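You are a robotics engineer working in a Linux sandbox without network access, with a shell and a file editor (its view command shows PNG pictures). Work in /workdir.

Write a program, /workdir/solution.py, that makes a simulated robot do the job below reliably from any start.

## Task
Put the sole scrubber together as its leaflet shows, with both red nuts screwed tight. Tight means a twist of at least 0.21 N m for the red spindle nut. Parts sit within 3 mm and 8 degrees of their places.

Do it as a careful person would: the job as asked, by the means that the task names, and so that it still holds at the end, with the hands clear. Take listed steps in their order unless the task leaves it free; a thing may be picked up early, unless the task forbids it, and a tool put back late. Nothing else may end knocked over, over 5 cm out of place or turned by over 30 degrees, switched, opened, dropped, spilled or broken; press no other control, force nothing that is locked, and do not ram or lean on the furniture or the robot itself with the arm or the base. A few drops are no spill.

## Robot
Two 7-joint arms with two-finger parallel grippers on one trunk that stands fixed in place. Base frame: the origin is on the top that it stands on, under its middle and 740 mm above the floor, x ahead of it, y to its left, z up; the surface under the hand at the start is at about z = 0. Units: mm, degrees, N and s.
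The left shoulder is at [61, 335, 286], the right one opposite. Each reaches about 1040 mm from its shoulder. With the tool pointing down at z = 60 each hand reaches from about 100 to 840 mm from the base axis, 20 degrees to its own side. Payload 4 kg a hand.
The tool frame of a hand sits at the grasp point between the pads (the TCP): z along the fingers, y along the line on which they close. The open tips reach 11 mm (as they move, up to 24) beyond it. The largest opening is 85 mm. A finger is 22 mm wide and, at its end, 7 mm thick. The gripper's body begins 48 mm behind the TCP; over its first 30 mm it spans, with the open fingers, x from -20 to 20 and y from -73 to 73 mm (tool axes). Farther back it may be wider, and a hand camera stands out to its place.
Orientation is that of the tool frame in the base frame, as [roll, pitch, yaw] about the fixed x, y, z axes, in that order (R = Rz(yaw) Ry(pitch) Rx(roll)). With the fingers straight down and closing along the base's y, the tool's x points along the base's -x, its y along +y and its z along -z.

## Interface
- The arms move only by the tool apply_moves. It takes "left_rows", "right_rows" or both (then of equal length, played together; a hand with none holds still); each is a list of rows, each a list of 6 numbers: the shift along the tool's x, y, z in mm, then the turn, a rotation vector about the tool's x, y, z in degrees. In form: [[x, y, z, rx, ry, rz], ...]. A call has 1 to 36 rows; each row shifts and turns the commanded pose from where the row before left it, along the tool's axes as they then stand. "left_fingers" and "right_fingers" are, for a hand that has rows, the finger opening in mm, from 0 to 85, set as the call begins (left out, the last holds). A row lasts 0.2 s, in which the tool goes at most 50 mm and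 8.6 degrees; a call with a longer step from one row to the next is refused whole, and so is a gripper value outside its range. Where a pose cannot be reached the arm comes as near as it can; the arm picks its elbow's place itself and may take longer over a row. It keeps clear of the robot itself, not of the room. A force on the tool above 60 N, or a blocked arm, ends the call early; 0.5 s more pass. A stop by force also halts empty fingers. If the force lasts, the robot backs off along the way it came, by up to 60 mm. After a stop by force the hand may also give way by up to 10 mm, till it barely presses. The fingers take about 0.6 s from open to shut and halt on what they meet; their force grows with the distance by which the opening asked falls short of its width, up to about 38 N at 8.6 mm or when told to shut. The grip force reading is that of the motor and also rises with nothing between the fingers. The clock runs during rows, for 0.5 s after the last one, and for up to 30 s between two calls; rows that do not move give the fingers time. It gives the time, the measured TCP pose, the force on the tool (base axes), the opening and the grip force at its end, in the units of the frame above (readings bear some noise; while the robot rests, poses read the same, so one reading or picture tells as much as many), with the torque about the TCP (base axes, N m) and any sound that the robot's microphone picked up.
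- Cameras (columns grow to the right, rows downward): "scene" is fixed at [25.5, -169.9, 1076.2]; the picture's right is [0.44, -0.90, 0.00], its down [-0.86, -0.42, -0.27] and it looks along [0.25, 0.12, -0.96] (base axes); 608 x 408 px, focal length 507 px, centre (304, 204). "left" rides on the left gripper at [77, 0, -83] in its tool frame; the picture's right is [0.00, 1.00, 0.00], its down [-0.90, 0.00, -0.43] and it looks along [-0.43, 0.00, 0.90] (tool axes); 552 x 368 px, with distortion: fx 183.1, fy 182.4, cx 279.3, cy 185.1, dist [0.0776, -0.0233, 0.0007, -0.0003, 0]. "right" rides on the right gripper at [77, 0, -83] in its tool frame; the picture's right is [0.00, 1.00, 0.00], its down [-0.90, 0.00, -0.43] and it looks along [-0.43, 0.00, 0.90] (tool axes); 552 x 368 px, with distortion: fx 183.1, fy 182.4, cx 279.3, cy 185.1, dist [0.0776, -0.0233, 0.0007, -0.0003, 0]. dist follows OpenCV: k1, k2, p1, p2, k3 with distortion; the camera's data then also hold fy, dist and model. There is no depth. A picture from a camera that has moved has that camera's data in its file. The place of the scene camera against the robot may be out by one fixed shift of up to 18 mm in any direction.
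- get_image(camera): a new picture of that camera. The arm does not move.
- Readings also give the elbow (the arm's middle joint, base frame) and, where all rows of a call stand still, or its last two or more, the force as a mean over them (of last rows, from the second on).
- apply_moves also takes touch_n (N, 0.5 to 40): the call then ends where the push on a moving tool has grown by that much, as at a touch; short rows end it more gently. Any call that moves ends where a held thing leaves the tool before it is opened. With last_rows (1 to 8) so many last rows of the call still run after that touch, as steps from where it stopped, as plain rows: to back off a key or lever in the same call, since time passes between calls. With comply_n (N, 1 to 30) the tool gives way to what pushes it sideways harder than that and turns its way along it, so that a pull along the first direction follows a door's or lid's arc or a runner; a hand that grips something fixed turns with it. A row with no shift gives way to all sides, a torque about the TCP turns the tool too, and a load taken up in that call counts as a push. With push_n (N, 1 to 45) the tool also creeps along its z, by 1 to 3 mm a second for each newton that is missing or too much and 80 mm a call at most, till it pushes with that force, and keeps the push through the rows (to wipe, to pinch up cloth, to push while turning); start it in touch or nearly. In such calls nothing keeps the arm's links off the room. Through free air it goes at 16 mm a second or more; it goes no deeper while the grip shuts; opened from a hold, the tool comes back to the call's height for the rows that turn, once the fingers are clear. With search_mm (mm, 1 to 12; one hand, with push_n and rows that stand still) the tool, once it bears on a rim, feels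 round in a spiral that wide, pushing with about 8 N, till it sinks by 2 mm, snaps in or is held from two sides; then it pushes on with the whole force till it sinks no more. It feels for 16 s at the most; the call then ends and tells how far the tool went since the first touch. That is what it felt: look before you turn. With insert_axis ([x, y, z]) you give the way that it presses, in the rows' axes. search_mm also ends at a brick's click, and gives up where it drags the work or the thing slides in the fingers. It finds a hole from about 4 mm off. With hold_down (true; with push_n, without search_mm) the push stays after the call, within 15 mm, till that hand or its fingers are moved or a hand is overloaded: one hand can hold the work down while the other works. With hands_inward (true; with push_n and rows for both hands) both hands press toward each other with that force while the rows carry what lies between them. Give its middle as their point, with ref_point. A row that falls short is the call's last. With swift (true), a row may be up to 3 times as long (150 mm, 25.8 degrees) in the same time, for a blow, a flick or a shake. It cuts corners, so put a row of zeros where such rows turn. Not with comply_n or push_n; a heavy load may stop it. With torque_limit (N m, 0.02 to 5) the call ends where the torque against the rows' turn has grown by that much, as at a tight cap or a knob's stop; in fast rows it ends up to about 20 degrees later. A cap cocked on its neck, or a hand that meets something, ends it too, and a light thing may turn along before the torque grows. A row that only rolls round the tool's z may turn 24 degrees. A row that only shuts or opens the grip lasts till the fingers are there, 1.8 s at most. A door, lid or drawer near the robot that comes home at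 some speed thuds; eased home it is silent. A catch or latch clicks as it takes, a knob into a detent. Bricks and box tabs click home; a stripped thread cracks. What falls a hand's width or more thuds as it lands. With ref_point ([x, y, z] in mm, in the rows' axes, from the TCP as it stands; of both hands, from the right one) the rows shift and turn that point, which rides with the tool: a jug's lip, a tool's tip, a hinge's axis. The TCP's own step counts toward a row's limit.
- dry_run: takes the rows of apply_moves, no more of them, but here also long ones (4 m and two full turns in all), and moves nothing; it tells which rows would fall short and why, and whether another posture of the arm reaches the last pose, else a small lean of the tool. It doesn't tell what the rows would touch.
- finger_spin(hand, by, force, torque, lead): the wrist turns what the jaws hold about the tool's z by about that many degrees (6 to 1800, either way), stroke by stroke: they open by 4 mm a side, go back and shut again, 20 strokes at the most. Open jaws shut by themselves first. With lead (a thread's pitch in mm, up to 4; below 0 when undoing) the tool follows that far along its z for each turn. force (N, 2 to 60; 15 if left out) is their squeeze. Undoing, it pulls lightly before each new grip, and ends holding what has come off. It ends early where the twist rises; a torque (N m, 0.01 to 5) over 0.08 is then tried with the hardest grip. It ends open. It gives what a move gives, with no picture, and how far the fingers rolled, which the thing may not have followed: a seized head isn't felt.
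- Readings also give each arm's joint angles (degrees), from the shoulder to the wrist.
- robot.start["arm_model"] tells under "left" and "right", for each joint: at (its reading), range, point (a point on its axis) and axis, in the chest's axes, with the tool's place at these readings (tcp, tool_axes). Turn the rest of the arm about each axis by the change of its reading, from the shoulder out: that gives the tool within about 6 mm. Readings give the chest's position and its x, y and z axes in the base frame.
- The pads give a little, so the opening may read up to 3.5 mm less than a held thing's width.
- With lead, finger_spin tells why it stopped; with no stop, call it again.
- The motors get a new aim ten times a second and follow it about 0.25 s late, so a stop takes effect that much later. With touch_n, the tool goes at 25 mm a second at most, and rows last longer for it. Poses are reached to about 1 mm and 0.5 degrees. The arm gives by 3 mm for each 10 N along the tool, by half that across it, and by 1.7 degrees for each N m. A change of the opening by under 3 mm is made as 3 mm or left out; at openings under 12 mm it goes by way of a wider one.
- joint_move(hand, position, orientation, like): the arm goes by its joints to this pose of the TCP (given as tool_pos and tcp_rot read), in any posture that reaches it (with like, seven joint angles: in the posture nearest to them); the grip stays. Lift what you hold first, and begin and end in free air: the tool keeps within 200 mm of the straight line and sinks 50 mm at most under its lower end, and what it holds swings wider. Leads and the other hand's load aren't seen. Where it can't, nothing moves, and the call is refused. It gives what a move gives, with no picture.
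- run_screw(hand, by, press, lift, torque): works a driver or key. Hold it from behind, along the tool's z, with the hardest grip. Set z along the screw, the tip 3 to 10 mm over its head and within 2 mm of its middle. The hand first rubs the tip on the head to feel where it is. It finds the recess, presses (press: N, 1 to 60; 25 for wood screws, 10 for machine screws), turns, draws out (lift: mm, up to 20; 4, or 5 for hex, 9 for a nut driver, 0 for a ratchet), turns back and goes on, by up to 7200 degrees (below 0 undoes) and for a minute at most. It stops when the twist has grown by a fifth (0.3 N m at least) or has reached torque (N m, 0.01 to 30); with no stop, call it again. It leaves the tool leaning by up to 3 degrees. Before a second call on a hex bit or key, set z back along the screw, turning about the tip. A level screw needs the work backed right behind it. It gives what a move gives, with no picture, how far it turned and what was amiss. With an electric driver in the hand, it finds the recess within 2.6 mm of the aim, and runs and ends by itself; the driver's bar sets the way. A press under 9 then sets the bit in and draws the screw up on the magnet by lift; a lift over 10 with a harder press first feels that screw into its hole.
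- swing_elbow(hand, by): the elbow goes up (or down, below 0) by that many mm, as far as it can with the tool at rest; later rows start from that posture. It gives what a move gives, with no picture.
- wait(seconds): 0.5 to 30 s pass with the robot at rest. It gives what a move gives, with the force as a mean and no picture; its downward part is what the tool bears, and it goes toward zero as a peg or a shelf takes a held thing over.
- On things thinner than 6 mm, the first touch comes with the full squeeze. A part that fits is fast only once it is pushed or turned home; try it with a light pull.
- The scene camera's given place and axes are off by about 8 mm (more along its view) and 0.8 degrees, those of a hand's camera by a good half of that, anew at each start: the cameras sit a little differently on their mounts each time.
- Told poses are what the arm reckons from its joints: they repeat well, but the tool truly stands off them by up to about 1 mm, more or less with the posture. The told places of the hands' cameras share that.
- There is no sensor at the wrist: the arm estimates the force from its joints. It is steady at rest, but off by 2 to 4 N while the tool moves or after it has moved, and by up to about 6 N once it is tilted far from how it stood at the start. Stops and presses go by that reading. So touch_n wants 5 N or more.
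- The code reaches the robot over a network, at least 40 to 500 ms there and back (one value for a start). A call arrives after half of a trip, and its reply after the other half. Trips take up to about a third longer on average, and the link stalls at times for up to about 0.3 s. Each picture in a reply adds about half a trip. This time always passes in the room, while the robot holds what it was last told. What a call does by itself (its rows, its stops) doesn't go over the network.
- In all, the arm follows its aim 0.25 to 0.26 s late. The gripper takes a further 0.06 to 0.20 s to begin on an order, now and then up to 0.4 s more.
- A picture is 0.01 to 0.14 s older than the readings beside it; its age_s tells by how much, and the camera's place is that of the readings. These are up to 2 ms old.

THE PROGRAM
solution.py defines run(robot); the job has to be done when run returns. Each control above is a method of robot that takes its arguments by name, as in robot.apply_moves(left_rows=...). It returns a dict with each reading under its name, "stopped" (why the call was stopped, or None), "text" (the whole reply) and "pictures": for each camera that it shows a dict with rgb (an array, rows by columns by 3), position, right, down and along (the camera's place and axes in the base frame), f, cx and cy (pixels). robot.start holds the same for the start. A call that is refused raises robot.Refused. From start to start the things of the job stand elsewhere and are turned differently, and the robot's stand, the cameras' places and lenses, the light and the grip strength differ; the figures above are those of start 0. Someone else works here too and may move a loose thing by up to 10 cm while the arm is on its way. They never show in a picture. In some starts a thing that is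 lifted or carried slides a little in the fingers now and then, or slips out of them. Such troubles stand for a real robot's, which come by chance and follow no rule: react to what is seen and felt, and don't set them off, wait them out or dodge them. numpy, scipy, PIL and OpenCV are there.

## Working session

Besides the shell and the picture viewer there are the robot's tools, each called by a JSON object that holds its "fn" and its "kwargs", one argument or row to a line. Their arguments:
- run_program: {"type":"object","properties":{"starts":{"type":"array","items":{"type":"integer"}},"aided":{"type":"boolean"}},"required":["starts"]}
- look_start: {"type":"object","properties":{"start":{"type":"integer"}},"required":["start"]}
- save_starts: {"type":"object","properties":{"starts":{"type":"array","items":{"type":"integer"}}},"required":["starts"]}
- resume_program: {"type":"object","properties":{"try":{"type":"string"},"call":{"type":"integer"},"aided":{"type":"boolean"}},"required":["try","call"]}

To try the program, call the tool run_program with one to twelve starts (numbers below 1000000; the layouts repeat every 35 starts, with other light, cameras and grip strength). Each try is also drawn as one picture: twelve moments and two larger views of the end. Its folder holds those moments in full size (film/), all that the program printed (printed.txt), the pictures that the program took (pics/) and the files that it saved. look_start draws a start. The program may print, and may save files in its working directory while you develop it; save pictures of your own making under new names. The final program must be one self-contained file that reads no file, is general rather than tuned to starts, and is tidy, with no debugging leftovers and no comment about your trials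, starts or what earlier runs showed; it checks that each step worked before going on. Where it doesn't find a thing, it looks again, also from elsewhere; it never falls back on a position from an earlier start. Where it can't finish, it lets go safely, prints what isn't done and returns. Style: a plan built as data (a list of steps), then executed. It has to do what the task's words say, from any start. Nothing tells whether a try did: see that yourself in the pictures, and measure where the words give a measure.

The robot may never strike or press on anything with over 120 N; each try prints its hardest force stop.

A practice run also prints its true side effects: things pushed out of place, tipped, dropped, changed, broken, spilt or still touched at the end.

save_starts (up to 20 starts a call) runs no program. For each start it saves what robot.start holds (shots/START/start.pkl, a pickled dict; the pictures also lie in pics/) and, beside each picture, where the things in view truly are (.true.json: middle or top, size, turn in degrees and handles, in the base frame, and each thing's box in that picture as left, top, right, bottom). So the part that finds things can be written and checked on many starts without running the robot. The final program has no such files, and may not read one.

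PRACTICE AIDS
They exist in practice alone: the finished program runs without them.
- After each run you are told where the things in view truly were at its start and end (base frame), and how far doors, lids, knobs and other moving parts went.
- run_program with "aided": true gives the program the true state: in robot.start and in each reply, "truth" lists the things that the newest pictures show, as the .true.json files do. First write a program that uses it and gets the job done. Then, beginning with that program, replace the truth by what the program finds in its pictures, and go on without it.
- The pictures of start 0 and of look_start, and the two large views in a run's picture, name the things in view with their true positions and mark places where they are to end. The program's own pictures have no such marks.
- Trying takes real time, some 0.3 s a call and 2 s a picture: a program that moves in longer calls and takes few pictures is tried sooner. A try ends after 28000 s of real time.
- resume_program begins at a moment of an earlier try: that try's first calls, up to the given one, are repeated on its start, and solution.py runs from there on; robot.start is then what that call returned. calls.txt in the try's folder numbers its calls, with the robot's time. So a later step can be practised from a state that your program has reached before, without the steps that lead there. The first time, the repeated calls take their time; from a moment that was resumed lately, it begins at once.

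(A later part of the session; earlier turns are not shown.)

```bash
cd /workdir && cat src/d_arm.py src/e_map.py src/f_hand.py
```

```text
# ---------------------------------------------------------------- the arms

class Arm:
    """Kinematics of one arm, kept in the elbow-up posture in which its links lie in an upright plane."""

    def __init__(self, start, hand):
        model = start["arm_model"][hand]
        chest = Pose(np.array(start["chest position"]), np.array(start["chest axes"]).T)
        points, tcp = chest(model["point"]), chest(model["tcp"])
        self.shoulder = np.array([points[0, 0], points[0, 1], points[1, 2]])
        self.upper, self.fore, self.hand = np.linalg.norm(np.diff([*points[1:6:2], tcp], axis=0), axis=1)
        self.limits = np.array(model["range"]) + np.outer([5, 3, 3, 4, 5, 4, 7], [1, -1])
        self.limits[3, 0], self.limits[5, 0] = 22, 12  # a nearly straight elbow or wrist follows rows badly
        side = SIDE[hand]
        self.signs = np.array([-side, 1, side, 1, side, 1, side])
        self.shunned = []  # postures near which the arm has met something

    def posture(self, tool):
        """Joint angles that reach the tool pose, or None."""
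        wrist = tool.p - self.hand * tool.R[:, 2] - self.shoulder
        bend = (wrist @ wrist - self.upper ** 2 - self.fore ** 2) / (2 * self.upper * self.fore)
        if abs(bend) > 1:
            return None
        bend = np.arccos(bend)
        pitch = np.arctan2(np.hypot(*wrist[:2]), wrist[2]) - np.arctan2(self.fore * np.sin(bend),
                                                                        self.upper + self.fore * np.cos(bend))
        swing, pitch, bend = np.degrees([np.arctan2(wrist[1], wrist[0]), pitch, bend])
        rest = (turn("z", swing) @ turn("y", pitch + bend)).T @ tool.R * [-1, -1, 1]
        roll = np.degrees(np.arctan2(rest[1, 2], rest[0, 2]))
        rest = turn("z", -roll) @ rest
        tip, spin = np.degrees([np.arctan2(rest[0, 2], rest[2, 2]), np.arctan2(rest[1, 0], rest[1, 1])])
        joints = np.array([swing, pitch, 0, bend, roll, tip, spin]) * self.signs
        possible = np.all((joints > self.limits[:, 0]) & (joints < self.limits[:, 1]))
        return joints if possible and all(np.abs(joints - other).max() > 15 for other in self.shunned) else None

    def follow(self, tools):
        """Postures that go smoothly through a row of tool poses, or None."""
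        postures = []
        for tool in tools:
            postures.append(self.posture(tool))
            if postures[-1] is None:
                return None
        return postures if np.abs(np.diff(postures, axis=0)).max(initial=0) < 35 else None

    def legs(self, start, goal):
        """Postures that cut a swing into legs so short that the arm takes each straight in its joints."""
        middle = (start + goal) / 2
        ends = [self.links(joints)[2].p for joints in (start, middle, goal)]
        if np.linalg.norm((ends[0] + ends[2]) / 2 - ends[1]) < 70 and np.all(np.abs(goal - start) < [90] * 6 + [140]):
            return [goal]
        return self.legs(start, middle) + self.legs(middle, goal)

    def links(self, joints):
        """Elbow, wrist and tool pose at these joint angles."""
        q = joints * self.signs
        axes = turn("z", q[0]) @ turn("y", q[1])
        elbow = self.shoulder + self.upper * axes[:, 2]
        axes = axes @ turn("z", q[2]) @ turn("y", q[3])
        wrist = elbow + self.fore * axes[:, 2]
        axes = axes @ turn("z", q[4]) @ turn("y", q[5]) @ turn("z", q[6]) * [-1, -1, 1]
        return elbow, wrist, Pose(wrist + self.hand * axes[:, 2], axes)


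# ---------------------------------------------------------------- what stands in the way

class Solid:
    """An upright convex prism with a level or sloping top."""
    berth = 0.0  # the extra room that the arm's bulky joints are given

    def __init__(self, corners, top, slope=(0.0, 0.0), shrink=0.0):
        self.corners = cv2.convexHull(np.asarray(corners, np.float32)[:, :2].copy())[:, 0].astype(float)
        self.normals = unit(np.roll(self.corners, -1, 0) - self.corners)[:, ::-1] * [1, -1]
        self.offsets = (self.normals * self.corners).sum(1) - shrink
        self.top, self.slope = top, np.array(slope)
        self.middle = np.append(self.corners.mean(0), 0.0)

    @staticmethod
    def box(pose, half, top):
        return Solid(pose([[x * half[0], y * half[1], 0] for x, y in product((-1, 1), (-1, 1))]), top)

    @staticmethod
    def column(middle, radius, top):
        return Solid(circle(radius, 0, 16)[0][:, :2] + middle[:2], top)

    def distance(self, points):
        side = (points[..., :2] @ self.normals.T - self.offsets).max(-1)
        above = (points[..., 2] - self.top - points[..., :2] @ self.slope) / np.hypot(1, np.linalg.norm(self.slope))
        return np.hypot(np.maximum(side, 0), np.maximum(above, 0)) + np.minimum(np.maximum(side, above), 0)


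class Wall(Solid):
    """The solid that fills all beyond a line."""
    berth = 25.0

    def __init__(self, outward, offset):
        along = np.array([-outward[1], outward[0]])
        super().__init__([2000 * a * along + (offset + 2000 * b) * outward for a, b in product((-1, 1), (0, 1))], 3000.0)


def part_solid(kind, pose):
    hull = pose(kind.hull)
    return Solid(hull, hull[:, 2].max())


def sweep_heights(views, xs, ys):
    """Points at which the views agree on the pattern that they see, from a sweep of level planes."""
    shades = [cv2.GaussianBlur(np.log(view.channel("light") + 0.15), (0, 0), 0.7) for view in views]
    levels, agreement = np.arange(0, 280, LEVEL_STEP), []
    for z in levels:
        grid = level_grid(xs, ys, z).astype(np.float32)
        total, squares, count = np.zeros((3, len(xs), len(ys)), np.float32)
        for view, shade in zip(views, shades):
            if view.camera.p[2] > z + 50:
                pattern, seen = view.sample(shade, grid)
                seen = cv2.GaussianBlur(seen.astype(np.float32), (0, 0), 1.5) > 0.999
                pattern -= cv2.GaussianBlur(pattern, (0, 0), 1.5)
                pattern *= seen / np.sqrt(cv2.GaussianBlur(pattern * pattern, (0, 0), 1.8) + 1e-3)
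                total, squares, count = total + pattern, squares + pattern * pattern, count + seen
        agreement.append(cv2.GaussianBlur(total * total - squares, (0, 0), 1.8) / np.maximum(count * (count - 1), 12))
    return level_grid(xs, ys, levels[np.argmax(agreement, 0)])[np.max(agreement, 0) > 0.25]


def clusters(points, least):
    """Groups of at least so many points that hang together."""
    cells = np.round((points - points.min(0)) / [2 * CELL, 2 * CELL, LEVEL_STEP]).astype(int)
    filled = np.zeros(cells.max(0) + 1, bool)
    filled[tuple(cells.T)] = True
    labels = ndimage.label(ndimage.maximum_filter(filled, (7, 7, 4)))[0][tuple(cells.T)]
    return [points[labels == label] for label in np.flatnonzero(np.bincount(labels) >= least)]


def enclose(points):
    """A solid round the points; a leaning board is taken to go on above what was seen of it."""
    level = np.c_[points[:, :2], np.ones(len(points))]
    triples = np.random.default_rng(0).integers(len(points), size=(300, 3))
    planes = (np.linalg.pinv(level[triples]) @ points[triples, 2:])[..., 0]
    fits = np.abs(planes @ level.T - points[:, 2]) < 10
    board = fits[fits.sum(1).argmax()]
    *slope, top = np.linalg.lstsq(level[board], points[board, 2], rcond=None)[0]
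    steepness = np.linalg.norm(slope)
    if steepness < 1 or board.mean() < 0.4 or points[board, 2].min() > 40:
        return Solid(points, np.percentile(points[:, 2], 90) + 8, shrink=2.0)
    seen = points[board, :2]
    foot, ridge = (seen + np.outer(z - top - seen @ slope, slope) / steepness ** 2 for z in (0.0, BOARD_Z))
    return Solid(np.r_[foot, ridge], top + 5, slope, shrink=3.0)


def find_walls(marks, inside):
    """Walls that rise from long straight marks on the bench, beyond all the points inside."""
    walls = []
    while True:
        best = (150, None, None)
        for outward in circle(1, 0, 720)[1][:, :2]:
            beyond = np.sort(marks @ outward)
            beyond = beyond[beyond > (inside @ outward).max()]
            counts = np.searchsorted(beyond, beyond + 14) - np.arange(len(beyond))
            if len(beyond) and counts.max() > best[0]:
                best = (counts.max(), outward, beyond[counts.argmax()] + 7)
        _, outward, offset = best
        if outward is None:
            return walls
        walls.append(Wall(outward, offset))
        marks = marks[marks @ outward < offset - 25]


def map_bench(views, known):
    """Solids for all that the views show besides the known solids: furniture, leaflets and walls."""
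    def clear_of(solids, points):
        return points[np.min([solid.distance(points) for solid in solids], 0) > 22]

    points = clear_of(known, sweep_heights(views, np.arange(60, 840, 2 * CELL), np.arange(-680, 680, 2 * CELL)))
    solids = [enclose(group) for group in clusters(points[points[:, 2] > 15], 120)]
    solids = [solid for solid in solids if solid.distance(np.array([k.middle for k in known])).min() > 0]
    inside = np.concatenate([solid.corners for solid in known])
    unseen = Wall(np.array([1.0, 0.0]), max(inside[:, 0].max() + 80, 700))
    return solids + [unseen] + find_walls(clear_of(solids + [unseen], points[points[:, 2] < 9])[:, :2], inside)


# ---------------------------------------------------------------- driving a hand

class Setback(Exception):
    """Something did not go as planned; the step can be tried anew."""


class Slip(Setback):
    """A part has left the fingers."""


@dataclass
class Load:
    part: "Part"
    hold: Pose  # the tool's pose in the part's frame
    width: float


class Hand:
    """One arm with its gripper and camera, as the program drives it."""

    def __init__(self, robot, name):
        self.robot, self.name = robot, name
        self.arm = Arm(robot.start, name)
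        self.bound_for = None  # the posture of its last swing
        self.read(robot.start)
        self.aim = self.tool  # the commanded pose, from which rows go on
        self.trail = []  # the poses by which the hand gets back from its work into free air
        self.load = None
        self.parked = False
        self.eye = Eye(robot.start["pictures"][name], self.tool)

    def read(self, reply):
        rotation = Rotation.from_euler("xyz", reply[f"{self.name}_tcp_rot"], degrees=True)
        self.tool = Pose(np.array(reply[f"{self.name}_tool_pos"], float), rotation.as_matrix())
        self.joints = np.array(reply[f"{self.name}_joint angles"], float)
        self.width = reply[f"{self.name}_width"]
        self.stopped = reply["stopped"] or ""
        if "blocked" in self.stopped and self.bound_for is not None:
            self.arm.shunned.append(self.bound_for)

    @property
    def foot(self):
        """The height of its load's foot."""
        return (self.tool * self.load.hold.inverse()).p[2]

    def holds(self, width):
        return max(width - 4, 2) < self.width < width + 6.5

    def check_load(self, since):
        """Make sure that the fingers still have what they had at that place."""
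        if self.load and not self.holds(self.load.width):
            part, self.load = self.load.part, None
            part.lose(since)
            raise Slip(f"the {part.name} has slipped out of the fingers")

    def look(self):
        return View(self.eye, self.robot.get_image(camera=self.name)["pictures"][self.name]["rgb"], self.tool)

    def swing(self, joints, back=True):
        """Go to a posture by the joints; where something stops the arm, it goes back by a leg."""
        self.bound_for = joints
        for leg in self.arm.legs(self.joints, joints):
            start, goal = self.joints, self.arm.links(leg)[2]
            angles = Rotation.from_matrix(goal.R).as_euler("xyz", degrees=True)
            try:
                self.read(self.robot.joint_move(hand=self.name, position=goal.p.tolist(), orientation=angles.tolist(),
                                                like=leg.tolist()))
            except self.robot.Refused as refusal:
                raise Setback(f"a move was refused: {refusal}") from refusal
            stopped, arrived = self.stopped, not self.stopped and np.linalg.norm(self.tool.p - goal.p) < 4
            self.aim, self.parked = goal if arrived else self.tool, False
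            self.check_load(self.arm.links(start)[2].p)
            if not arrived:
                if back:
                    self.swing(start, back=False)
                raise Setback(f"the arm did not arrive: {stopped}")

    def can_follow(self, tools):
        rows = [start.step_to(goal).tolist() for start, goal in zip([self.aim] + tools, tools)]
        return "fall short" not in self.robot.dry_run(**{f"{self.name}_rows": rows})["text"]

    def slide(self, goal, step=30.0, roll=6.0, opening=None, **options):
        """Go straight to a pose; true if the tool got there with no stop."""
        start = self.aim
        way, twist = goal.p - start.p, start.step_to(goal)[3:]
        count = int(np.clip(np.ceil(max(np.linalg.norm(way) / step, np.linalg.norm(twist) / roll)), 1, 36))
        axes = [start.nudged([0, 0, 0, *twist * k / count]).R for k in range(count)]
        options[f"{self.name}_rows"] = [[*(R.T @ way / count).tolist(), *(twist / count).tolist()] for R in axes]
        if opening is not None:
            options[f"{self.name}_fingers"] = float(opening)
        self.read(self.robot.apply_moves(**options))
        arrived = not self.stopped and np.linalg.norm(self.tool.p - goal.p) < 5
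        if arrived:
            self.aim = goal
        elif "row's line" in self.stopped:
            share = np.clip((self.tool.p - start.p) @ way / max(way @ way, 1e-9), 0, 1)
            self.aim = start.nudged([*start.R.T @ way * share, *twist * share])
        else:
            self.aim = self.tool
        self.check_load(start.p)
        return arrived

    def move(self, goal, **options):
        if not self.slide(goal, **options):
            raise Setback(f"the tool did not arrive: {self.stopped or 'it fell short'}")

    def rise(self):
        """Go back up the trail."""
        while self.trail:
            goal = self.trail.pop()
            if goal.p[2] > self.aim.p[2] + 1:
                self.move(goal, touch_n=20)

    def grip(self, opening):
        self.slide(self.aim, opening=opening)

    def let_go(self):
        self.load = None
        self.grip(min(self.width + RELEASE, 85))

    def stroke(self, start, angle, roll, twist):
        """Take hold of the nut at this pose, turn it on and let go; true if this twist stopped the turn."""
        width = KINDS["nut"].width
        self.aim = self.aim.shifted(UP * (self.tool.p - self.aim.p))  # the arm follows the thread down by itself
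        self.move(start, roll=15)
        self.grip(0)
        held = self.holds(width)
        if held:
            self.slide(start.nudged([0, 0, THREAD_PITCH * angle / 360, 0, 0, angle]), roll=roll, torque_limit=twist)
        borne = "torque grew" in self.stopped
        self.grip(width + SPARE)
        if not held:
            raise Slip("the fingers did not close well on the nut")
        return borne
```

```bash
cd /workdir && cat src/g_plan.py
```

```text
# ---------------------------------------------------------------- choosing grasps and ways

PARK = np.array([0.0, -10, 0, 40, 0, 50, 90])
LEANS = range(-40, 61, 10)
APPROACH = (150, 110, 70, 35, 0)  # heights over a grasp or a place; the first is where the arm swings in
HOVER_Z = 180.0  # of a part's foot over the housing
LOWEST_ON_SPINDLE = 75.0  # any lower and the spindle's pin would meet the palm
SPARE, RELEASE = 16.0, 11.0  # how much wider than a part the fingers come down on it, and leave it


def tip_reach(opening):
    """How far the fingertips stand beyond the TCP."""
    return np.interp(opening, [10, 30, 40, 50, 55, 65, 75, 85], [24.5, 23.7, 22.6, 21.1, 20.1, 17.8, 14.8, 11.0])


@cache
def hand_balls(opening):
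    """Balls that cover the hand: rows of x, y, z in the tool's axes and radius."""
    tip, half = tip_reach(opening), opening / 2
    knuckle = [np.interp(opening, [0, 50, 85], values) for values in ([55, 61, 62], [-64, -76, -87])]
    finger = np.array([(x, half + 3.5, tip - 3.5, 3.5) for x in (-7.5, 0, 7.5)]
                      + [(x, half + out, tip - back, out) for x in (-5, 5) for out, back in ((6, 19), (8, 36))]
                      + [(x, y, z, 11) for x in (-6, 6) for y, z in np.linspace((half + 15, tip - 50), knuckle, 4)]
                      + [(0, 0.6 * half + 8, -52, 20), (0, 30, -88, 24), (56, 11, -146, 18), (56, 32, -146, 18)])
    body = ([(0, 0, -68, 21), (-41, 0, -95, 19), (-41, 0, -110, 19), (82, 0, -99, 21), (55, 0, -116, 11)]
            + [(0, 0, -z, 42 if z < 220 else 47) for z in range(120, 320, 30)])
    return np.r_[finger, finger * [1, -1, 1, 1], body]


def load_balls(load):
    """Balls that cover the hand together with the edges of its load."""
    hull = load.hold.inverse()(load.part.kind.hull)
    points = hull[::2] if load.part.kind.round else np.array([(a + b) / 2 for a, b in product(hull, hull)])
    return np.r_[hand_balls(load.width), np.c_[points, np.ones(len(points))]]


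def clearance(arm, postures, balls, solids):
    """For each posture, the least gap between the solids or the bench and the arm with these balls on its tool."""
    points = []
    for joints in postures:
        elbow, wrist, tool = arm.links(joints)
        points.append(np.r_[tool(balls[:, :3]), np.linspace(wrist, elbow, 7), np.linspace(elbow, arm.shoulder, 9)[:5]])
    points, radii = np.array(points), np.r_[balls[:, 3], np.full(12, 50.0)]
    over_bench = np.where(radii > 10, points[..., 2], np.inf)  # the fingers may come near it
    links = np.arange(len(radii)) >= len(balls)
    return (np.min([over_bench] + [solid.distance(points) - solid.berth * links for solid in solids], 0) - radii).min(1)


def room(arm, tools, balls, solids):
    """The clearance along a row of tool poses; far below zero if the arm can't follow them smoothly."""
    postures = arm.follow(tools)
    return clearance(arm, postures, balls, solids).min() if postures else -999.0


def awkwardness(arm, tool):
    """Grows where the wrist is nearly straight, turned over or near the end of its spin."""
    joints = arm.posture(tool)
    if joints is None:
        return 999.0
    roll, tip, spin = np.abs(joints[4:])
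    return max(30 - tip, 0) / 5 + max(roll - 60, 0) / 25 + (spin / 150) ** 4


def lowering(kind, seat, hold):
    """Tool poses on the way from over the housing down to where a part is let go."""
    lowest = max(seat.p[2], LOWEST_ON_SPINDLE * kind.round)
    return [seat.shifted(UP * (z - seat.p[2])) * hold for z in np.linspace(HOVER_Z, lowest, 4)]


def descent(tool):
    return [tool.shifted(UP * above) for above in APPROACH]


def best_of(options, cost, merit, cap):
    """The option whose capped merit less its cost is highest, and that score."""
    best, top = None, -100.0
    for price, option in sorted(((cost(option), option) for option in options), key=lambda pair: pair[0]):
        if cap - price <= top:
            break
        score = min(merit(option), cap) - price
        if score > top:
            best, top = option, score
    return best, top


def way_out(arm, tool, balls, solids, straight):
    """A trail from free air down to a tool pose: its last stretch is upright, the rest slants off what is near."""
    def trail(shift):
        return [tool.shifted(by) for by in (shift, shift * [1, 1, 0] + UP * (straight + 25), UP * straight)]

    def merit(shift):
        top, knee, low = trail(shift)
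        postures = arm.follow([Pose(p, tool.R) for p in [*np.linspace(tool.p, low.p, 2), *np.linspace(low.p, knee.p, 4)[1:],
                                                         *np.linspace(knee.p, top.p, 5)[1:]]])
        if not postures:
            return -999.0
        gaps = clearance(arm, postures, balls, solids)
        return min(gaps[4:].min(), 18) + 0.3 * min(gaps[-1], 40) + 3 * min(gaps.min() - min(gaps[0], 6), 0)

    shifts = [shift for top in (APPROACH[0], 210) for shift in [UP * top, *circle(25, top, 8)[0], *circle(50, top, 8)[0]]]
    best = best_of(shifts, lambda shift: 0.05 * np.hypot(*shift[:2]) + 0.02 * shift[2], merit, 30)[0]
    return trail(shifts[0] if best is None else best)


@dataclass(eq=False)
class Part:
    name: str
    pose: Pose = None  # None while it isn't known where the part is
    mounted: bool = False
    tries: list = field(default_factory=list)  # the grasps that were tried on it
    lost_at: np.ndarray = None  # where it went missing, till it has been looked for

    def lose(self, place):
        self.pose, self.mounted, self.lost_at = None, False, place

    @property
    def kind(self):
        return KINDS[self.name]

    @property
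    def stance(self):
        """The one of its own axes that points up the most."""
        up = self.pose.R[2]
        return np.sign(up) * (np.abs(up) == np.abs(up).max())

    @property
    def ready(self):
        """Whether it stands upright on the bench."""
        return self.pose.upright and self.pose.p[2] < 2

    @property
    def width(self):
        """Across its height where it lies on its side, else across its y."""
        return self.kind.height if self.stance[1] else self.kind.width

    @property
    def pinch_line(self):
        """The direction in which the pads have to close on it; None where any will do."""
        return None if self.kind.round and self.stance[2] else self.pose.R[:, 2 if self.stance[1] else 1]

    def grasp_yaws(self):
        line = self.pinch_line
        return range(0, 360, 10) if line is None else np.degrees(np.arctan2(line[1], line[0])) + [-90, 90]

    def rests(self):
        """Its orientations on the bench after it is set down, at most a quarter turn about the pads nearer to upright."""
        if self.stance[1] or self.stance[2] < 0:
            return [turn("y", 90), turn("y", -90)]
        return [np.eye(3)]


@dataclass
class Grasp:
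    hand: Hand
    part: Part
    yaw: float
    lean: float

    def tool(self):
        """The tool's pose with the pads on the part."""
        part, kind, pose = self.part, self.part.kind, self.part.pose
        across, line = turn("z", self.yaw)[:, 1], part.pinch_line
        closing = across if line is None else line * np.sign(line @ across)
        ahead = unit(np.cross(closing, UP))
        axes = np.c_[ahead, closing, np.cross(ahead, closing)] @ pointing_down(0, self.lean)
        tip = tip_reach(part.width)
        pinch = axes @ [-4 * np.clip(self.lean / 20, -1, 1), 0, tip - 6]
        drop = -tip * axes[2, 2] + 11 * abs(axes[2, 0]) + (part.width / 2 + 5) * abs(axes[2, 1])
        middle = pose([0, 0, kind.height / 2 if part.stance[1] else max(kind.height / 2, kind.floor + 2)])
        floor = pose(kind.hull)[:, 2].min() + (kind.floor if part.ready else 1.5)
        tips = floor if part.ready else max(floor, middle[2] - 13)
        return Pose(np.array([middle[0] - pinch[0], middle[1] - pinch[1], tips + drop]), axes)

    def load(self):
        return Load(self.part, self.part.pose.inverse() * self.tool(), self.part.width)

    def cost(self):
        """Prefer an upright hand, a short reach, the arm that is at work already, and no repeat of a failure."""
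        repeats = sum(3 + 7 * (other.hand is self.hand) * np.exp(-abs(wrap(other.yaw - self.yaw)) / 40
                                                                 - abs(other.lean - self.lean) / 20)
                      for other in self.part.tries)
        offset, tool = self.part.pose.p - self.hand.arm.shoulder, self.tool()
        return (0.15 * abs(self.lean) + 0.15 * max(-self.lean, 0) + 0.006 * np.hypot(*offset[:2])
                + repeats + 1.0 * self.hand.parked + awkwardness(self.hand.arm, tool))


class Bench:
    """What is known of the bench: the housing as each arm reckons it, the parts, and all else as solids."""

    def __init__(self, hands):
        self.hands, self.housing, self.others = hands, {}, []
        self.parts = [Part(name) for action, name, _ in PLAN if action == "mount"]

    def loose(self, name=None):
        return [part for part in self.parts if part.pose and not part.mounted and name in (None, part.name)]

    def solids(self, hand, without=None, axis=None):
        """All that this hand has to keep off, but for one part or what stands on one upright axis."""
        housing = self.housing[hand.name]
        things = [part_solid(part.kind, part.pose) for part in self.parts if part.pose and part is not without]
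        things += [Solid.column(housing([0, side * SPINDLE_Y, 0]), 7, PIN_Z) for side in (-1, 1)]
        things = [solid for solid in things if axis is None or np.hypot(*(solid.middle - axis)[:2]) > 6]
        bases = [Solid.column(other.arm.shoulder, *((50, 345) if other is hand else (62, 760))) for other in self.hands]
        trunk = [Solid.column(np.zeros(2), 62, 135), Solid.column(np.zeros(2), 36, 1100)]
        return things + bases + trunk + [Solid.box(housing, HOUSING_HALF, FRAME_Z)] + self.others

    def stack(self, side):
        """The parts on one spindle, from the bottom up."""
        axis = self.housing[HANDS[0]]([0, side * SPINDLE_Y, 0])
        return sorted((part for part in self.parts if part.mounted and np.hypot(*(part.pose.p - axis)[:2]) < 6),
                      key=lambda part: part.pose.p[2])

    def seat(self, hand, name, side):
        """Where the next part of this name goes."""
        housing = self.housing[hand.name]
        if not KINDS[name].round:
            return housing * Pose.flat(0, side * SLOT_Y, DECK_Z)
        top = COLLAR_Z + sum(part.kind.height for part in self.stack(side))
        return housing * Pose.flat(0, side * SPINDLE_Y, THREAD_Z if name == "nut" else top)

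    def seating(self, hand, load, side):
        """The best of the turns in which a load fits its seat, and its score."""
        kind, seat = load.part.kind, self.seat(hand, load.part.name, side)
        balls, solids = hand_balls(kind.width + RELEASE), self.solids(hand, load.part, seat.p)
        return best_of([seat * Pose.flat(0, 0, 0, yaw) for yaw in np.arange(0, 360, kind.period or 30)],
                       lambda pose: awkwardness(hand.arm, pose * load.hold),
                       lambda pose: room(hand.arm, lowering(kind, pose, load.hold), balls, solids), 6)

    def laying(self, hand, load):
        """The best pose in which to set a load down on a free patch of the bench, and its score."""
        part, balls, solids = load.part, hand_balls(min(load.width + RELEASE, 85)), self.solids(hand, load.part)
        spots = level_grid(np.arange(160, 560, 40), np.arange(-440, 441, 40), 0.0).reshape(-1, 3)
        spare = np.min([solid.distance(spots) for solid in solids], 0) - np.hypot(*part.kind.half)
        worth = np.minimum(spare, 60) - 0.03 * np.linalg.norm(spots - part.pose.p, axis=1)
        options = []
        for index, rest, yaw in product(np.argsort(-worth)[:8], part.rests(), range(0, 360, 30)):
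            hull = part.kind.hull @ (turn("z", yaw) @ rest).T
            pose = Pose(spots[index] - [*hull.mean(0)[:2], hull[:, 2].min()], turn("z", yaw) @ rest)
            if spare[index] > 10 and (pose * load.hold).R[2, 2] < -0.3:
                options.append((pose, 0.05 * (worth.max() - worth[index])))
        best, score = best_of(options, lambda option: option[1] + awkwardness(hand.arm, option[0] * load.hold),
                              lambda option: room(hand.arm, descent(option[0] * load.hold), balls, solids) - 8, 6)
        return best and best[0], score

    def choose_grasp(self, parts, side):
        """The one of these parts, the arm and the grasp with the most room at both ends."""
        options = [Grasp(hand, part, yaw, lean) for part, hand, lean in product(parts, self.hands, LEANS)
                   for yaw in part.grasp_yaws()]
        solids = {(hand, part): self.solids(hand, part) for part, hand in product(parts, self.hands)}

        def merit(grasp):
            hand, part = grasp.hand, grasp.part
            gap = room(hand.arm, descent(grasp.tool()), hand_balls(part.width + SPARE), solids[hand, part])
            if gap < -15:
                return -999.0
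            then = self.seating(hand, grasp.load(), side) if part.ready else self.laying(hand, grasp.load())
            return min(gap, 14) + 2 * min(gap - 4, 0) + min(then[1] - 5, 0)

        return best_of(options, Grasp.cost, merit, 14)[0]

    def route(self, hand, goal):
        """Postures by which the arm swings to a goal posture with room to spare."""
        if not self.others:  # the survey keeps high above the bench
            return [goal]
        arm, start = hand.arm, hand.joints
        balls = load_balls(hand.load) if hand.load else hand_balls(round(hand.width))
        solids = self.solids(hand, hand.load and hand.load.part)

        def beside(joints):
            shifts = [UP * 70, UP * 160, *circle(110, 90, 8)[0]]
            return [via for via in (arm.posture(arm.links(joints)[2].shifted(by)) for by in shifts) if via is not None]

        def merit(way):
            legs = [np.linspace(a, b, 2 + int(np.abs(b - a).max() / 4)) for a, b in zip([start] + way, way)]
            return clearance(arm, np.concatenate(legs), balls, solids).min()

        ends = min(*clearance(arm, [start, goal], balls, solids), 30)
        ways = [[goal]] + [[via, goal] for joints in (start, goal, (start + goal) / 2) for via in beside(joints)]
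        ways += [[first, second, goal] for first, second in product(beside(start), beside(goal))]
        way = best_of(ways, lambda option: 3 * len(option), merit, ends - 2)[0]
        if not way or merit(way) < min(ends - 4, 14):
            raise Setback("there is no free way for the arm")
        return way
```

```bash
cd /workdir && cat src/h_job.py
```

```text
# ---------------------------------------------------------------- the job

SURVEY = [  # x, y (outward), z, yaw (outward), lean: views that cover an arm's half of the bench
    (420, 200, 300, 10, 0), (520, 300, 320, 20, -10), (480, 290, 280, 90, -15), (310, 290, 270, 95, -20),
    (330, 300, 270, 165, -20), (340, 150, 270, 180, 0), (210, 90, 270, 180, -10), (250, 100, 270, 265, -15)]
ROUND_THE_HOUSING = [  # ahead, aside, z, yaw: views for the calibration
    (35, 0, 235, 270), (30, -60, 205, 180), (30, 60, 205, 180), (35, 0, 235, 90), (30, 60, 205, 5), (30, -60, 205, 5)]
SEARCH_PLACES = np.array(list(product((230.0, 500.0), (0.0, -300.0, 300.0), [0.0])))  # they cover the bench
PECKS = {  # for round parts and others: shifts along a part's x and y, and turns, tried where it doesn't go in
    True: [(0, 0, 0), (1, 0, 0), (-1, 0, 0), (0, 1, 0), (0, -1, 0), (0, 0, 6), (0, 0, -6), (1.2, 1.2, 0),
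           (-1.2, 1.2, 0), (-1.2, -1.2, 0), (1.2, -1.2, 0), (0, 0, 12), (0, 0, -12)],
    False: [(0, 0, 0), (1, 0, 0), (-1, 0, 0), (0, 1, 0), (0, -1, 0), (2, 0, 0), (-2, 0, 0), (1, 1, 0), (-1, 1, 0),
            (-1, -1, 0), (1, -1, 0), (0, 0, 1.2), (0, 0, -1.2), (3, 0, 0), (-3, 0, 0)]}
# Strokes on a nut: the angle, the angle per row, and the twist (N m) at which the stroke ends.
RUN = (150.0, 15.0, 0.3)  # runs it down; the twist is the 0.21 asked for and a margin for the arm's estimate
PROOF = (30.0, 3.0, 0.3)  # tries whether it is tight; the estimate is steadier in a slow turn
PULL_UP = (150.0, 15.0, 0.7)  # takes it on as far as even a weak grip can
ATTEMPTS = 12


def area(middle, reach):
    """The x and y of the cells of a map round a place."""
    return [np.arange(centre - half, centre + half, CELL) for centre, half in zip(middle, np.broadcast_to(reach, 2))]


class Job:
    def __init__(self, robot):
        self.hands = [Hand(robot, name) for name in HANDS]
        self.bench = Bench(self.hands)

    # ---- moving about

    def park(self, hand):
        if not hand.parked:
            hand.rise()
            for joints in self.bench.route(hand, PARK):
                hand.swing(joints)
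            hand.parked = True

    def travel(self, hand, tools):
        """Swing the hand through free air to the first of these poses, ready to go on down through the others."""
        postures = hand.arm.follow(tools)
        if not postures:
            raise Setback("a pose is out of reach")
        hand.rise()
        for other in self.hands:
            if other is not hand:
                self.park(other)
        for joints in self.bench.route(hand, postures[0]):
            hand.swing(joints)
        if tools[1:] and not hand.can_follow(tools[1:]):
            raise Setback("the arm can't go down there")
        hand.trail = tools[:-1]

    def tour(self, hand, tools):
        """Pictures from those of the poses that the hand gets to."""
        views = []
        for tool in tools:
            with suppress(Setback):
                self.travel(hand, [tool])
                views.append(hand.look())
        return views

    def nearest_hand(self, place):
        return min(self.hands, key=lambda hand: np.linalg.norm(hand.arm.shoulder - place) + 150 * hand.parked)

    # ---- looking

    def overview(self, hand, lift=0):
        side = SIDE[hand.name]
        return self.tour(hand, [Pose(np.array([x, side * y, z + lift]), pointing_down(side * yaw, lean))
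                                for x, y, z, yaw, lean in SURVEY])

    def circle_housing(self, hand, housing):
        side = SIDE[hand.name]
        return self.tour(hand, [Pose((housing * Pose.flat(0, 0, 0, side * yaw))([ahead, side * aside, z]),
                                     pointing_down(housing.yaw + side * yaw)) for ahead, aside, z, yaw in ROUND_THE_HOUSING])

    def look_round(self, place):
        """Pictures of a place from several sides."""
        hand = self.nearest_hand(place)
        solids, tools = self.bench.solids(hand), []
        for quarter in range(0, 360, 90):
            options = [Pose(turn("z", quarter + yaw) @ [-back, 0, z] + place * [1, 1, 0], pointing_down(quarter + yaw, lean))
                       for z, lean, back, yaw in product((200, 260), (0, -20, 20), (-30, 40, 120), (0, -30, 30))]
            tools += [tool for tool in options if room(hand.arm, [tool], hand_balls(85), solids) > 25][:1]
        hand.rise()
        hand.grip(85)
        return self.tour(hand, tools)

    def verify(self, hand, place, test):
        """Whether the hand's view of a place passes a test, or else the views from all round it."""
        if test([hand.look()]):
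            return True
        views = self.look_round(place)
        return bool(views) and test(views)

    def survey(self):
        """Calibrate both cameras, and find the housing, the parts and all that is in the way."""
        bench, views, housing = self.bench, [], None
        for hand in self.hands:
            wide = self.overview(hand)
            hand.eye.balance(wide)
            housing = housing or spot_housing(wide) or spot_housing(self.overview(hand, lift=60))
            if not housing:
                raise Setback("the housing was not found")
            close = self.circle_housing(hand, housing)
            housing, misfit = calibrate(close, housing) if len(close) > 3 else (None, np.inf)
            if misfit > 0.7:
                raise Setback("the views of the housing do not agree")
            bench.housing[hand.name] = housing
            views += wide + close
        self.update(views, *area((380, 0), (400, 620)))
        bench.others = map_bench(views, bench.solids(self.hands[0]))

    def update(self, views, xs, ys):
        """Bring the places of the loose parts in an area up to date; true if any lies elsewhere than thought."""
        bench, news, changed = self.bench, [], False
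        fixed = bench.others + [Solid.box(bench.housing[HANDS[0]], HOUSING_HALF, FRAME_Z)]
        unseen = [part for part in bench.parts if not part.mounted]
        for name, rough in spot_parts(views, xs, ys):
            pose = min(solid.distance(rough.p) for solid in fixed) > -8 and sight(views, name, rough)
            same = [part for part in bench.loose(name) if pose and np.linalg.norm(part.pose.p - pose.p) < 15]
            unseen = [part for part in unseen if part not in same]
            if pose and not same:
                news.append((name, pose))

        def may_be_at(part, pose):
            if not part.pose:
                return len(views) > 1
            return (np.linalg.norm(part.pose.p - pose.p) < 140 and showing(views, part.pose(part.kind.middle))
                    and not sight(views, part.name, part.pose))

        for name, pose in news:
            part = next((part for part in unseen if part.name == name and may_be_at(part, pose)), None)
            if part:
                part.pose, part.tries, changed = pose, [], True
                unseen.remove(part)
        return changed

    def search(self, part):
        """Look for a part, however it lies: round the place where it went missing, then farther off."""
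        last, part.lost_at = part.lost_at, None
        places = SEARCH_PLACES if last is None else [last, *sorted(SEARCH_PLACES, key=lambda p: np.linalg.norm(p - last))]
        for place in places:
            views, solids = self.look_round(place), self.bench.solids(self.hands[0])
            part.pose = spot_lost(views, part.name, *area(place, 240), solids) if views else None
            if part.pose and not part.ready:
                near = self.look_round(part.pose.p)
                part.pose = near and spot_lost(near, part.name, *area(part.pose.p, 80), solids) or part.pose
            if part.pose:
                self.update(views, *area(place, 240))
                return

    # ---- handling

    def confirm(self, grasp, close):
        """Measure the part from where the hand is, and make sure that nothing round it has been moved."""
        part, view = grasp.part, grasp.hand.look()
        pose = sight([view], part.name, part.pose) if close or view.shows(part.pose(part.kind.hull)).all() else part.pose
        if not pose:
            part.lose(part.pose.p)
            raise Setback(f"the {part.name} was not seen where it lay")
        planned, part.pose = grasp.tool(), pose
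        if np.abs(planned.step_to(grasp.tool())).max() > 8:
            part.tries = []
            raise Setback(f"the {part.name} has been moved")
        if self.update([view], *area(pose.p, 160)):
            raise Setback("a part has been moved")
        return pose

    @staticmethod
    def take(grasp):
        """Shut the fingers on the part, and see how it sits between them."""
        hand, part, load = grasp.hand, grasp.part, grasp.load()
        hand.grip(0)
        if not hand.holds(load.width):
            hand.grip(load.width + SPARE)
            part.lose(part.pose.p)
            raise Setback(f"the fingers did not close well on the {part.name}")
        pose, closing = hand.tool * load.hold.inverse(), hand.tool.R[:, 1]
        if part.ready and part.kind.round:
            seen, support = measure([hand.look()], part.name, part.pose)
            if support > SEEN and abs(closing @ (seen.p - pose.p)) < 1.5:
                part.pose = seen
        if part.ready:  # the pads have brought it to their middle, and squared it unless it is round
            centred = part.pose.p + closing * (closing @ (pose.p - part.pose.p))
            pose = Pose.flat(*centred[:2], 0, (part.pose if part.kind.round else pose).yaw)
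        part.pose, hand.load = pose, Load(part, pose.inverse() * hand.tool, load.width)

    def pick(self, grasp):
        """Take a part and lift it into free air."""
        hand, part = grasp.hand, grasp.part
        opening, solids = part.width + SPARE, self.bench.solids(hand, part)
        part.tries.append(grasp)
        self.travel(hand, way_out(hand.arm, grasp.tool(), hand_balls(opening), solids, 50) + [grasp.tool()])
        hand.grip(85)
        sightings = [part.pose, self.confirm(grasp, close=False)]
        for tool in hand.trail[1:]:
            hand.move(tool, opening=opening, touch_n=12)
        sightings.append(self.confirm(grasp, close=True))
        if not part.kind.round:  # nothing will centre it lengthwise, so go by the middle one of the sightings
            length = part.pose.R[:, 0]
            part.pose = part.pose.shifted(length * np.median([length @ (pose.p - part.pose.p) for pose in sightings]))
        hand.move(grasp.tool(), step=5, touch_n=8)
        self.take(grasp)
        hand.trail = way_out(hand.arm, hand.aim, load_balls(hand.load), solids, 10)
        hand.rise()

    def set_down(self, hand):
        """Lay what the hand holds on a free patch of the bench."""
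        part, pose = hand.load.part, self.bench.laying(hand, hand.load)[0]
        if not pose:
            raise Setback(f"there is no room to lay the {part.name} down")
        tool = pose * hand.load.hold
        self.travel(hand, descent(tool))
        hand.move(tool.shifted(UP * 20), touch_n=10)
        hand.slide(tool.shifted(UP * -4), step=2, touch_n=6)
        hand.let_go()
        part.pose, part.tries = pose, []
        hand.rise()

    @staticmethod
    def insert(hand, seat):
        """Lower the load into its seat, feeling round where it lands on an edge, and let it go."""
        def tool(z, peck):
            return seat * Pose.flat(peck[0], peck[1], z - seat.p[2], peck[2]) * hand.load.hold

        kind = hand.load.part.kind
        ledge = FRAME_Z if not kind.round else SHOULDER_Z if kind.period else PIN_Z  # where it may catch
        lowest = max(seat.p[2], LOWEST_ON_SPINDLE * kind.round)
        hand.move(tool((PIN_Z if kind.round else FRAME_Z) + 12, (0, 0, 0)), touch_n=12)
        for peck in PECKS[kind.round]:
            if any(peck):
                hand.move(tool(hand.foot + 3, peck), touch_n=15)
            hand.slide(tool(lowest - 3 * (lowest == seat.p[2]), peck), step=1.0 + kind.round, touch_n=5 + kind.round)
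            if hand.foot < min(lowest + 9, ledge - 2):
                return hand.let_go()
        raise Setback("the part does not go into its seat")

    def fetch(self, name, side):
        """Pick up a part of this name; one that has fallen over is first stood upright. Returns the hand."""
        for _ in range(4):
            for part in self.bench.parts:
                if not part.pose and (part.lost_at is not None or part.name == name and not self.bench.loose(name)):
                    self.search(part)
            grasp = self.bench.choose_grasp(self.bench.loose(name), side)
            if not grasp:
                raise Setback(f"no {name} was found within reach")
            ready = grasp.part.ready
            self.pick(grasp)
            if ready:
                return grasp.hand
            self.set_down(grasp.hand)
        raise Setback(f"the {name} does not stand upright")

    def mount(self, name, side):
        hand = self.fetch(name, side)
        part, seat = hand.load.part, self.bench.seating(hand, hand.load, side)[0]
        if not seat:
            raise Setback(f"the {name} can't be set in as it is held")
        self.travel(hand, lowering(part.kind, seat, hand.load.hold))
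        del hand.trail[1:]
        with suppress(Slip):  # it may have dropped into its seat
            self.insert(hand, seat)
        part.lose(seat.p)
        hand.rise()
        if not self.verify(hand, seat.p, lambda views: on_seat(views, name, seat)):
            raise Setback(f"the {name} is not in its seat")
        part.pose, part.mounted = seat, True

    def tighten(self, name, side):
        """Run the nut down stroke by stroke, until it lies on the stack and bears the twist again and again."""
        if self.bench.stack(side)[-1].name != name:
            self.mount(name, side)
        *_, below, nut = self.bench.stack(side)
        hand, top = self.nearest_hand(nut.pose.p), below.pose.p[2] + below.kind.height
        home = self.bench.housing[hand.name] * Pose.flat(0, side * SPINDLE_Y, top)
        x, y, _ = home.p - hand.arm.shoulder
        tool = Pose(home([0, 0, 3 + tip_reach(nut.width)]), pointing_down(np.degrees(np.arctan2(y, x)) + 180))
        start = tool.nudged([0, 0, 0, 0, 0, -RUN[0] / 2])
        self.travel(hand, [tool.shifted(UP * 55), tool])
        hand.grip(nut.width + SPARE)
        hand.move(tool, step=5, touch_n=8)
        tight = False
        with suppress(Slip):
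            tight = any(hand.stroke(start, *RUN) and sum(hand.stroke(start, *PROOF) for _ in range(4)) >= 3
                        for _ in range(24))
            for _ in range(6 * tight):
                hand.stroke(start, *PULL_UP)
        hand.rise()
        if not tight or not self.verify(hand, home.p, lambda views: lies_flush(views, name, home)):
            if not self.verify(hand, home.p, lambda views: on_seat(views, name, nut.pose)):
                nut.lose(home.p)
            raise Setback("the nut does not come tight on its stack")
        nut.pose = home

    def recover(self):
        """Get into free air, and lay down what is still held."""
        for hand in self.hands:
            hand.rise()
            if hand.load:
                self.set_down(hand)

    def attempt(self, action, *details):
        """Carry out one step, anew after each setback; returns what kept it from being done, if anything."""
        trouble = None
        for _ in range(ATTEMPTS):
            try:
                self.recover()
                return getattr(self, action)(*details)
            except Setback as setback:
                trouble = setback
        return trouble


def run(robot):
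    job = Job(robot)
    steps = [("survey",)] + PLAN
    for index, step in enumerate(steps):
        trouble = job.attempt(*step)
        if trouble:
            print(f"Stopped, as {trouble}. Not done: {steps[index:]}")
            break
    else:
        print("The sole scrubber is put together and both nuts are tight.")
    for hand in job.hands:
        job.attempt("park", hand)
```

```bash
cd /workdir && cat src/b_camera.py
```

```text
# ---------------------------------------------------------------- pictures

FINGER_OUTLINE = [(0, 335), (70, 268), (130, 245), (178, 202), (236, 202), (236, 285), (324, 285),
                  (324, 202), (382, 202), (430, 245), (490, 268), (552, 325), (552, 368), (0, 368)]


class Eye:
    """A hand camera: its lens, its white balance and its mount on the tool."""

    def __init__(self, picture, tool):
        self.focal = np.array([picture["f"], picture["fy"]])
        self.centre = np.array([picture["cx"], picture["cy"]])
        self.dist = np.array(picture["dist"])
        axes = np.c_[picture["right"], picture["down"], picture["along"]]
        self.mount = tool.inverse() * Pose(np.array(picture["position"], float), axes)
        self.free = np.zeros(picture["rgb"].shape[:2], np.uint8)  # pixels not hidden by open fingers
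        self.free[3:-3, 3:-3] = 1
        cv2.fillPoly(self.free, [np.array(FINGER_OUTLINE)], 0)
        self.white = np.ones(3, np.float32)

    def balance(self, views):
        """Take the bench, which fills most of these views, as neutral grey of brightness 1."""
        self.white = np.median(np.concatenate([v.rgb[self.free > 0][::7] for v in views]), 0).astype(np.float32)

    def pixels(self, points):
        """Pixels of points given in the camera's axes, and whether the lens takes them in."""
        depth = np.maximum(points[..., 2], 1e-3)
        x, y = np.clip(points[..., 0] / depth, -3, 3), np.clip(points[..., 1] / depth, -3, 3)
        k1, k2, p1, p2, k3 = self.dist.tolist()
        r2 = x * x + y * y
        gain = 1 + r2 * (k1 + r2 * (k2 + r2 * k3))
        bent = np.stack([x * gain + 2 * p1 * x * y + p2 * (r2 + 2 * x * x),
                         y * gain + 2 * p2 * x * y + p1 * (r2 + 2 * y * y)], -1)
        return bent * self.focal + self.centre, (points[..., 2] > 1) & (r2 < 3.0)


class View:
    """One picture and the tool pose it was taken from."""

    def __init__(self, eye, rgb, tool):
        self.eye, self.rgb, self.tool = eye, rgb, tool

    @property
    def camera(self):
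        return self.tool * self.eye.mount

    def project(self, points, camera=None):
        camera = camera or self.camera
        return self.eye.pixels((points - camera.p) @ camera.R)[0]

    def locate(self, points):
        """Pixels of the points (far outside the picture where the lens misses them)."""
        camera = self.camera
        pixels, seen = self.eye.pixels((points - camera.p) @ camera.R)
        return np.where(seen[..., None], pixels, -99).astype(np.float32)

    def sample(self, image, points):
        """Values of the image at a 2-D array of points, and where open fingers don't hide them."""
        pixels = self.locate(points)
        return (cv2.remap(image, pixels, None, cv2.INTER_LINEAR),
                cv2.remap(self.eye.free, pixels, None, cv2.INTER_NEAREST) > 0)

    def shows(self, points):
        return self.sample(self.eye.free, points[None])[1][0]

    def colours(self):
        return self.rgb.astype(np.float32) / self.eye.white

    def channel(self, name):
        return tint(self.colours(), name)


def tint(colours, name):
    """How much white-balanced colours show the named quality."""
    red, green, blue = np.moveaxis(colours, -1, 0)
    level = colours.max(-1) + 0.12
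    return {"light": lambda: (red + green + blue) / 3,
            "warm": lambda: red - blue,
            "green": lambda: (green - red) / level,
            "red": lambda: (red - green - np.abs(green - blue)) / level,
            "orange": lambda: np.minimum(red - blue, 2.5 * (green - blue)) / level,
            "yellow": lambda: (np.minimum(red, green) - blue) / level,
            "blue": lambda: (blue - red) / level}[name]()


def level_grid(xs, ys, z):
    return np.stack(np.broadcast_arrays(xs[:, None], ys[None, :], z), -1)


def match_oblong(image, cell, half_x, half_y):
    """For each cell of a map, how well an oblong there is filled and set off from its rim, and its best turn."""
    reach = int((np.hypot(half_x, half_y) + 15) / cell)
    offsets, yaws, scores = np.arange(-reach, reach + 1) * cell, np.arange(0, 180, 3), []
    for yaw in yaws:
        beyond = np.abs(level_grid(offsets, offsets, 0.0) @ turn("z", yaw))[..., :2] - [half_x, half_y]
        core, rim = beyond.max(-1) < 0, (beyond.max(-1) >= 0) & (beyond.max(-1) < 12)
        ends, sides = rim & (beyond[..., 0] >= 0), rim & (beyond[..., 1] >= 0)
        scores.append(cv2.filter2D(image, -1, core / core.sum() - 0.25 * (ends / ends.sum() + sides / sides.sum())))
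    return np.max(scores, 0), yaws[np.argmax(scores, 0)]


def find_edges(view, image, points, normals, reach, sign):
    """Search the image across the model's edges for the steepest rise (sign 1), fall (-1) or either (0).

    Returns the pixels found, the search directions and the steepness.
    """
    start = view.project(points)
    along = view.project(points + 0.1 * np.cross(UP, normals)) - start
    across = unit(along[:, ::-1] * [1, -1])
    across *= np.sign(((view.project(points + 0.1 * normals) - start) * across).sum(1))[:, None]
    return search_across(image, start, across, reach, sign)


def search_across(image, start, across, reach, sign):
    steps = np.arange(-reach - 0.75, reach + 0.76, 0.25)
    track = (start[:, None] + steps[None, :, None] * across[:, None]).astype(np.float32)
    profile = cv2.remap(image, track, None, cv2.INTER_CUBIC)
    slope = profile[:, 4:] - profile[:, :-4]
    slope = np.where(np.reshape(sign, (-1, 1)) == 0, np.abs(slope), slope * np.reshape(sign, (-1, 1)))
    best, rows = slope[:, 1:-1].argmax(1) + 1, np.arange(len(start))
    before, peak, after = slope[rows, best - 1], slope[rows, best], slope[rows, best + 1]
    fine = np.clip(0.5 * (before - after) / np.minimum(before - 2 * peak + after, -1e-6), -1, 1)
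    return start + (steps[best + 2] + 0.25 * fine)[:, None] * across, across, peak


# ---------------------------------------------------------------- the housing, and calibration on it

def spot_housing(views):
    """Rough pose of the housing: the green oblong of its size that the views agree on."""
    xs, ys = np.arange(100, 800, 2 * CELL), np.arange(-600, 600, 2 * CELL)
    votes, count = 0, 0
    for view in views:
        green, seen = view.sample(view.channel("green"), level_grid(xs, ys, DECK_Z))
        votes, count = votes + (seen & (green > 0.13)), count + seen
    green = ndimage.grey_closing(votes / np.maximum(count, 2), 5) ** 3
    scores, yaws = match_oblong(green.astype(np.float32), 2 * CELL, *HOUSING_HALF)
    row, column = np.unravel_index(scores.argmax(), scores.shape)
    return Pose.flat(xs[row], ys[column], 0, wrap(yaws[row, column], 180)) if scores.max() > 0.3 else None


def match_frames(view, housing):
    """Pixels of the deck's four outer frame corners, by matching a drawing of the black frames."""
    cell = 1.5
    xs, ys = np.arange(-105, 105.1, cell), np.arange(-195, 195.1, cell)
    x, y = np.meshgrid(xs[28:-28], ys[28:-28], indexing="ij")
    black = np.hypot(x, np.abs(y) - SPINDLE_Y) < COLLAR_R
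    for middle, half_x, half_y in FRAMES:
        outside = np.maximum(np.abs(x) - half_x, np.abs(y - middle) - half_y)
        black |= (outside > -0.5) & (outside < FRAME_WALL + 0.5)
    drawing = cv2.GaussianBlur(black.astype(np.float32), (0, 0), 1.0)
    drawing -= cv2.GaussianBlur(drawing, (0, 0), 5.0)
    shade = -np.log(view.colours()[..., 1] + 0.1)
    best = (-1.0, None)
    for scale, yaw in product(np.arange(0.94, 1.061, 0.015), np.arange(-6, 6.1, 1.5)):
        guess = housing * Pose.flat(0, 0, (DECK_Z + FRAME_Z) / 2, yaw)
        top, seen = view.sample(shade, guess(level_grid(xs * scale, ys * scale, 0.0)))
        seen = seen.astype(np.float32)
        top = seen * (top - cv2.GaussianBlur(top * seen, (0, 0), 5.0) / (cv2.GaussianBlur(seen, (0, 0), 5.0) + 1e-3))
        _, score, _, (column, row) = cv2.minMaxLoc(cv2.matchTemplate(top, drawing, cv2.TM_CCORR_NORMED))
        if score > best[0]:
            best = (score, guess, scale, np.array([row - 28, column - 28, 0]) * cell)
    _, guess, scale, shift = best
    corners = np.array([[sx * 46.0, sy * 110.0, 0.0] for sx, sy in product((-1, 1), (-1, 1))])
    return corners + UP * (DECK_Z + FRAME_Z) / 2, view.project(guess((corners + shift) * scale))


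def frame_edges(view, housing, reach):
    """Outline of the frames and collars against the green deck: model points, pixels, directions."""
    pieces = []
    for middle, half_x, half_y in FRAMES:
        for wall, outward in ((0.0, -1), (FRAME_WALL, 1)):
            points, normals = rectangle(half_x + wall, half_y + wall, 0.0, 5 + wall, 6)
            pieces.append((points + [0, middle, 0], normals * outward))
    for side in (-1, 1):
        points, normals = circle(COLLAR_R, 0.0, 16)
        pieces.append((points + [0, side * SPINDLE_Y, 0], normals))
    points, normals = map(np.concatenate, zip(*pieces))
    facing = ((housing.inverse()(view.camera.p) - points) * normals).sum(1) > 0
    points[:, 2] = np.where(facing, DECK_Z, FRAME_Z)
    pixels = view.locate(housing(points))
    usable = view.shows(housing(points))
    for side in (-1, 1):
        spindle = view.project(housing(np.linspace([0, side * SPINDLE_Y, DECK_Z], [0, side * SPINDLE_Y, PIN_Z], 30)))
        usable &= np.linalg.norm(pixels[:, None] - spindle, axis=2).min(1) > 9
    points, normals = points[usable], normals[usable]
    found, across, steep = find_edges(view, view.colours()[..., 1].copy(), housing(points), normals @ housing.R.T, reach, 1)
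    clear = steep > 0.4 * np.median(steep)
    return points[clear], found[clear], across[clear]


def calibrate(views, housing):
    """Fit the camera's mount and the housing's pose to views from all round.

    Returns the pose and the median misfit in pixels.
    """
    eye = views[0].eye

    def adjust(sights):
        def moved(step):
            return housing * Pose.flat(step[0], step[1], 0, step[2]), eye.mount.nudged(step[3:])

        def misfit(step):
            pose, mount = moved(step)
            return np.concatenate([((view.project(pose(points), view.tool * mount) - found) * across).sum(1)
                                   for view, (points, found, across) in zip(views, sights)] + [0.05 * step])

        fit = least_squares(misfit, np.zeros(9), loss="soft_l1", f_scale=0.3, max_nfev=25)
        return (*moved(fit.x), np.median(np.abs(fit.fun)))

    matches = [match_frames(view, housing) for view in views]
    housing, eye.mount, error = adjust([(np.repeat(corners, 2, 0), np.repeat(pixels, 2, 0), np.tile(np.eye(2), (4, 1)))
                                        for corners, pixels in matches])
    for reach in (2.0, 1.5, 1.0):
        housing, eye.mount, error = adjust([frame_edges(view, housing, reach) for view in views])
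    return housing, error
```

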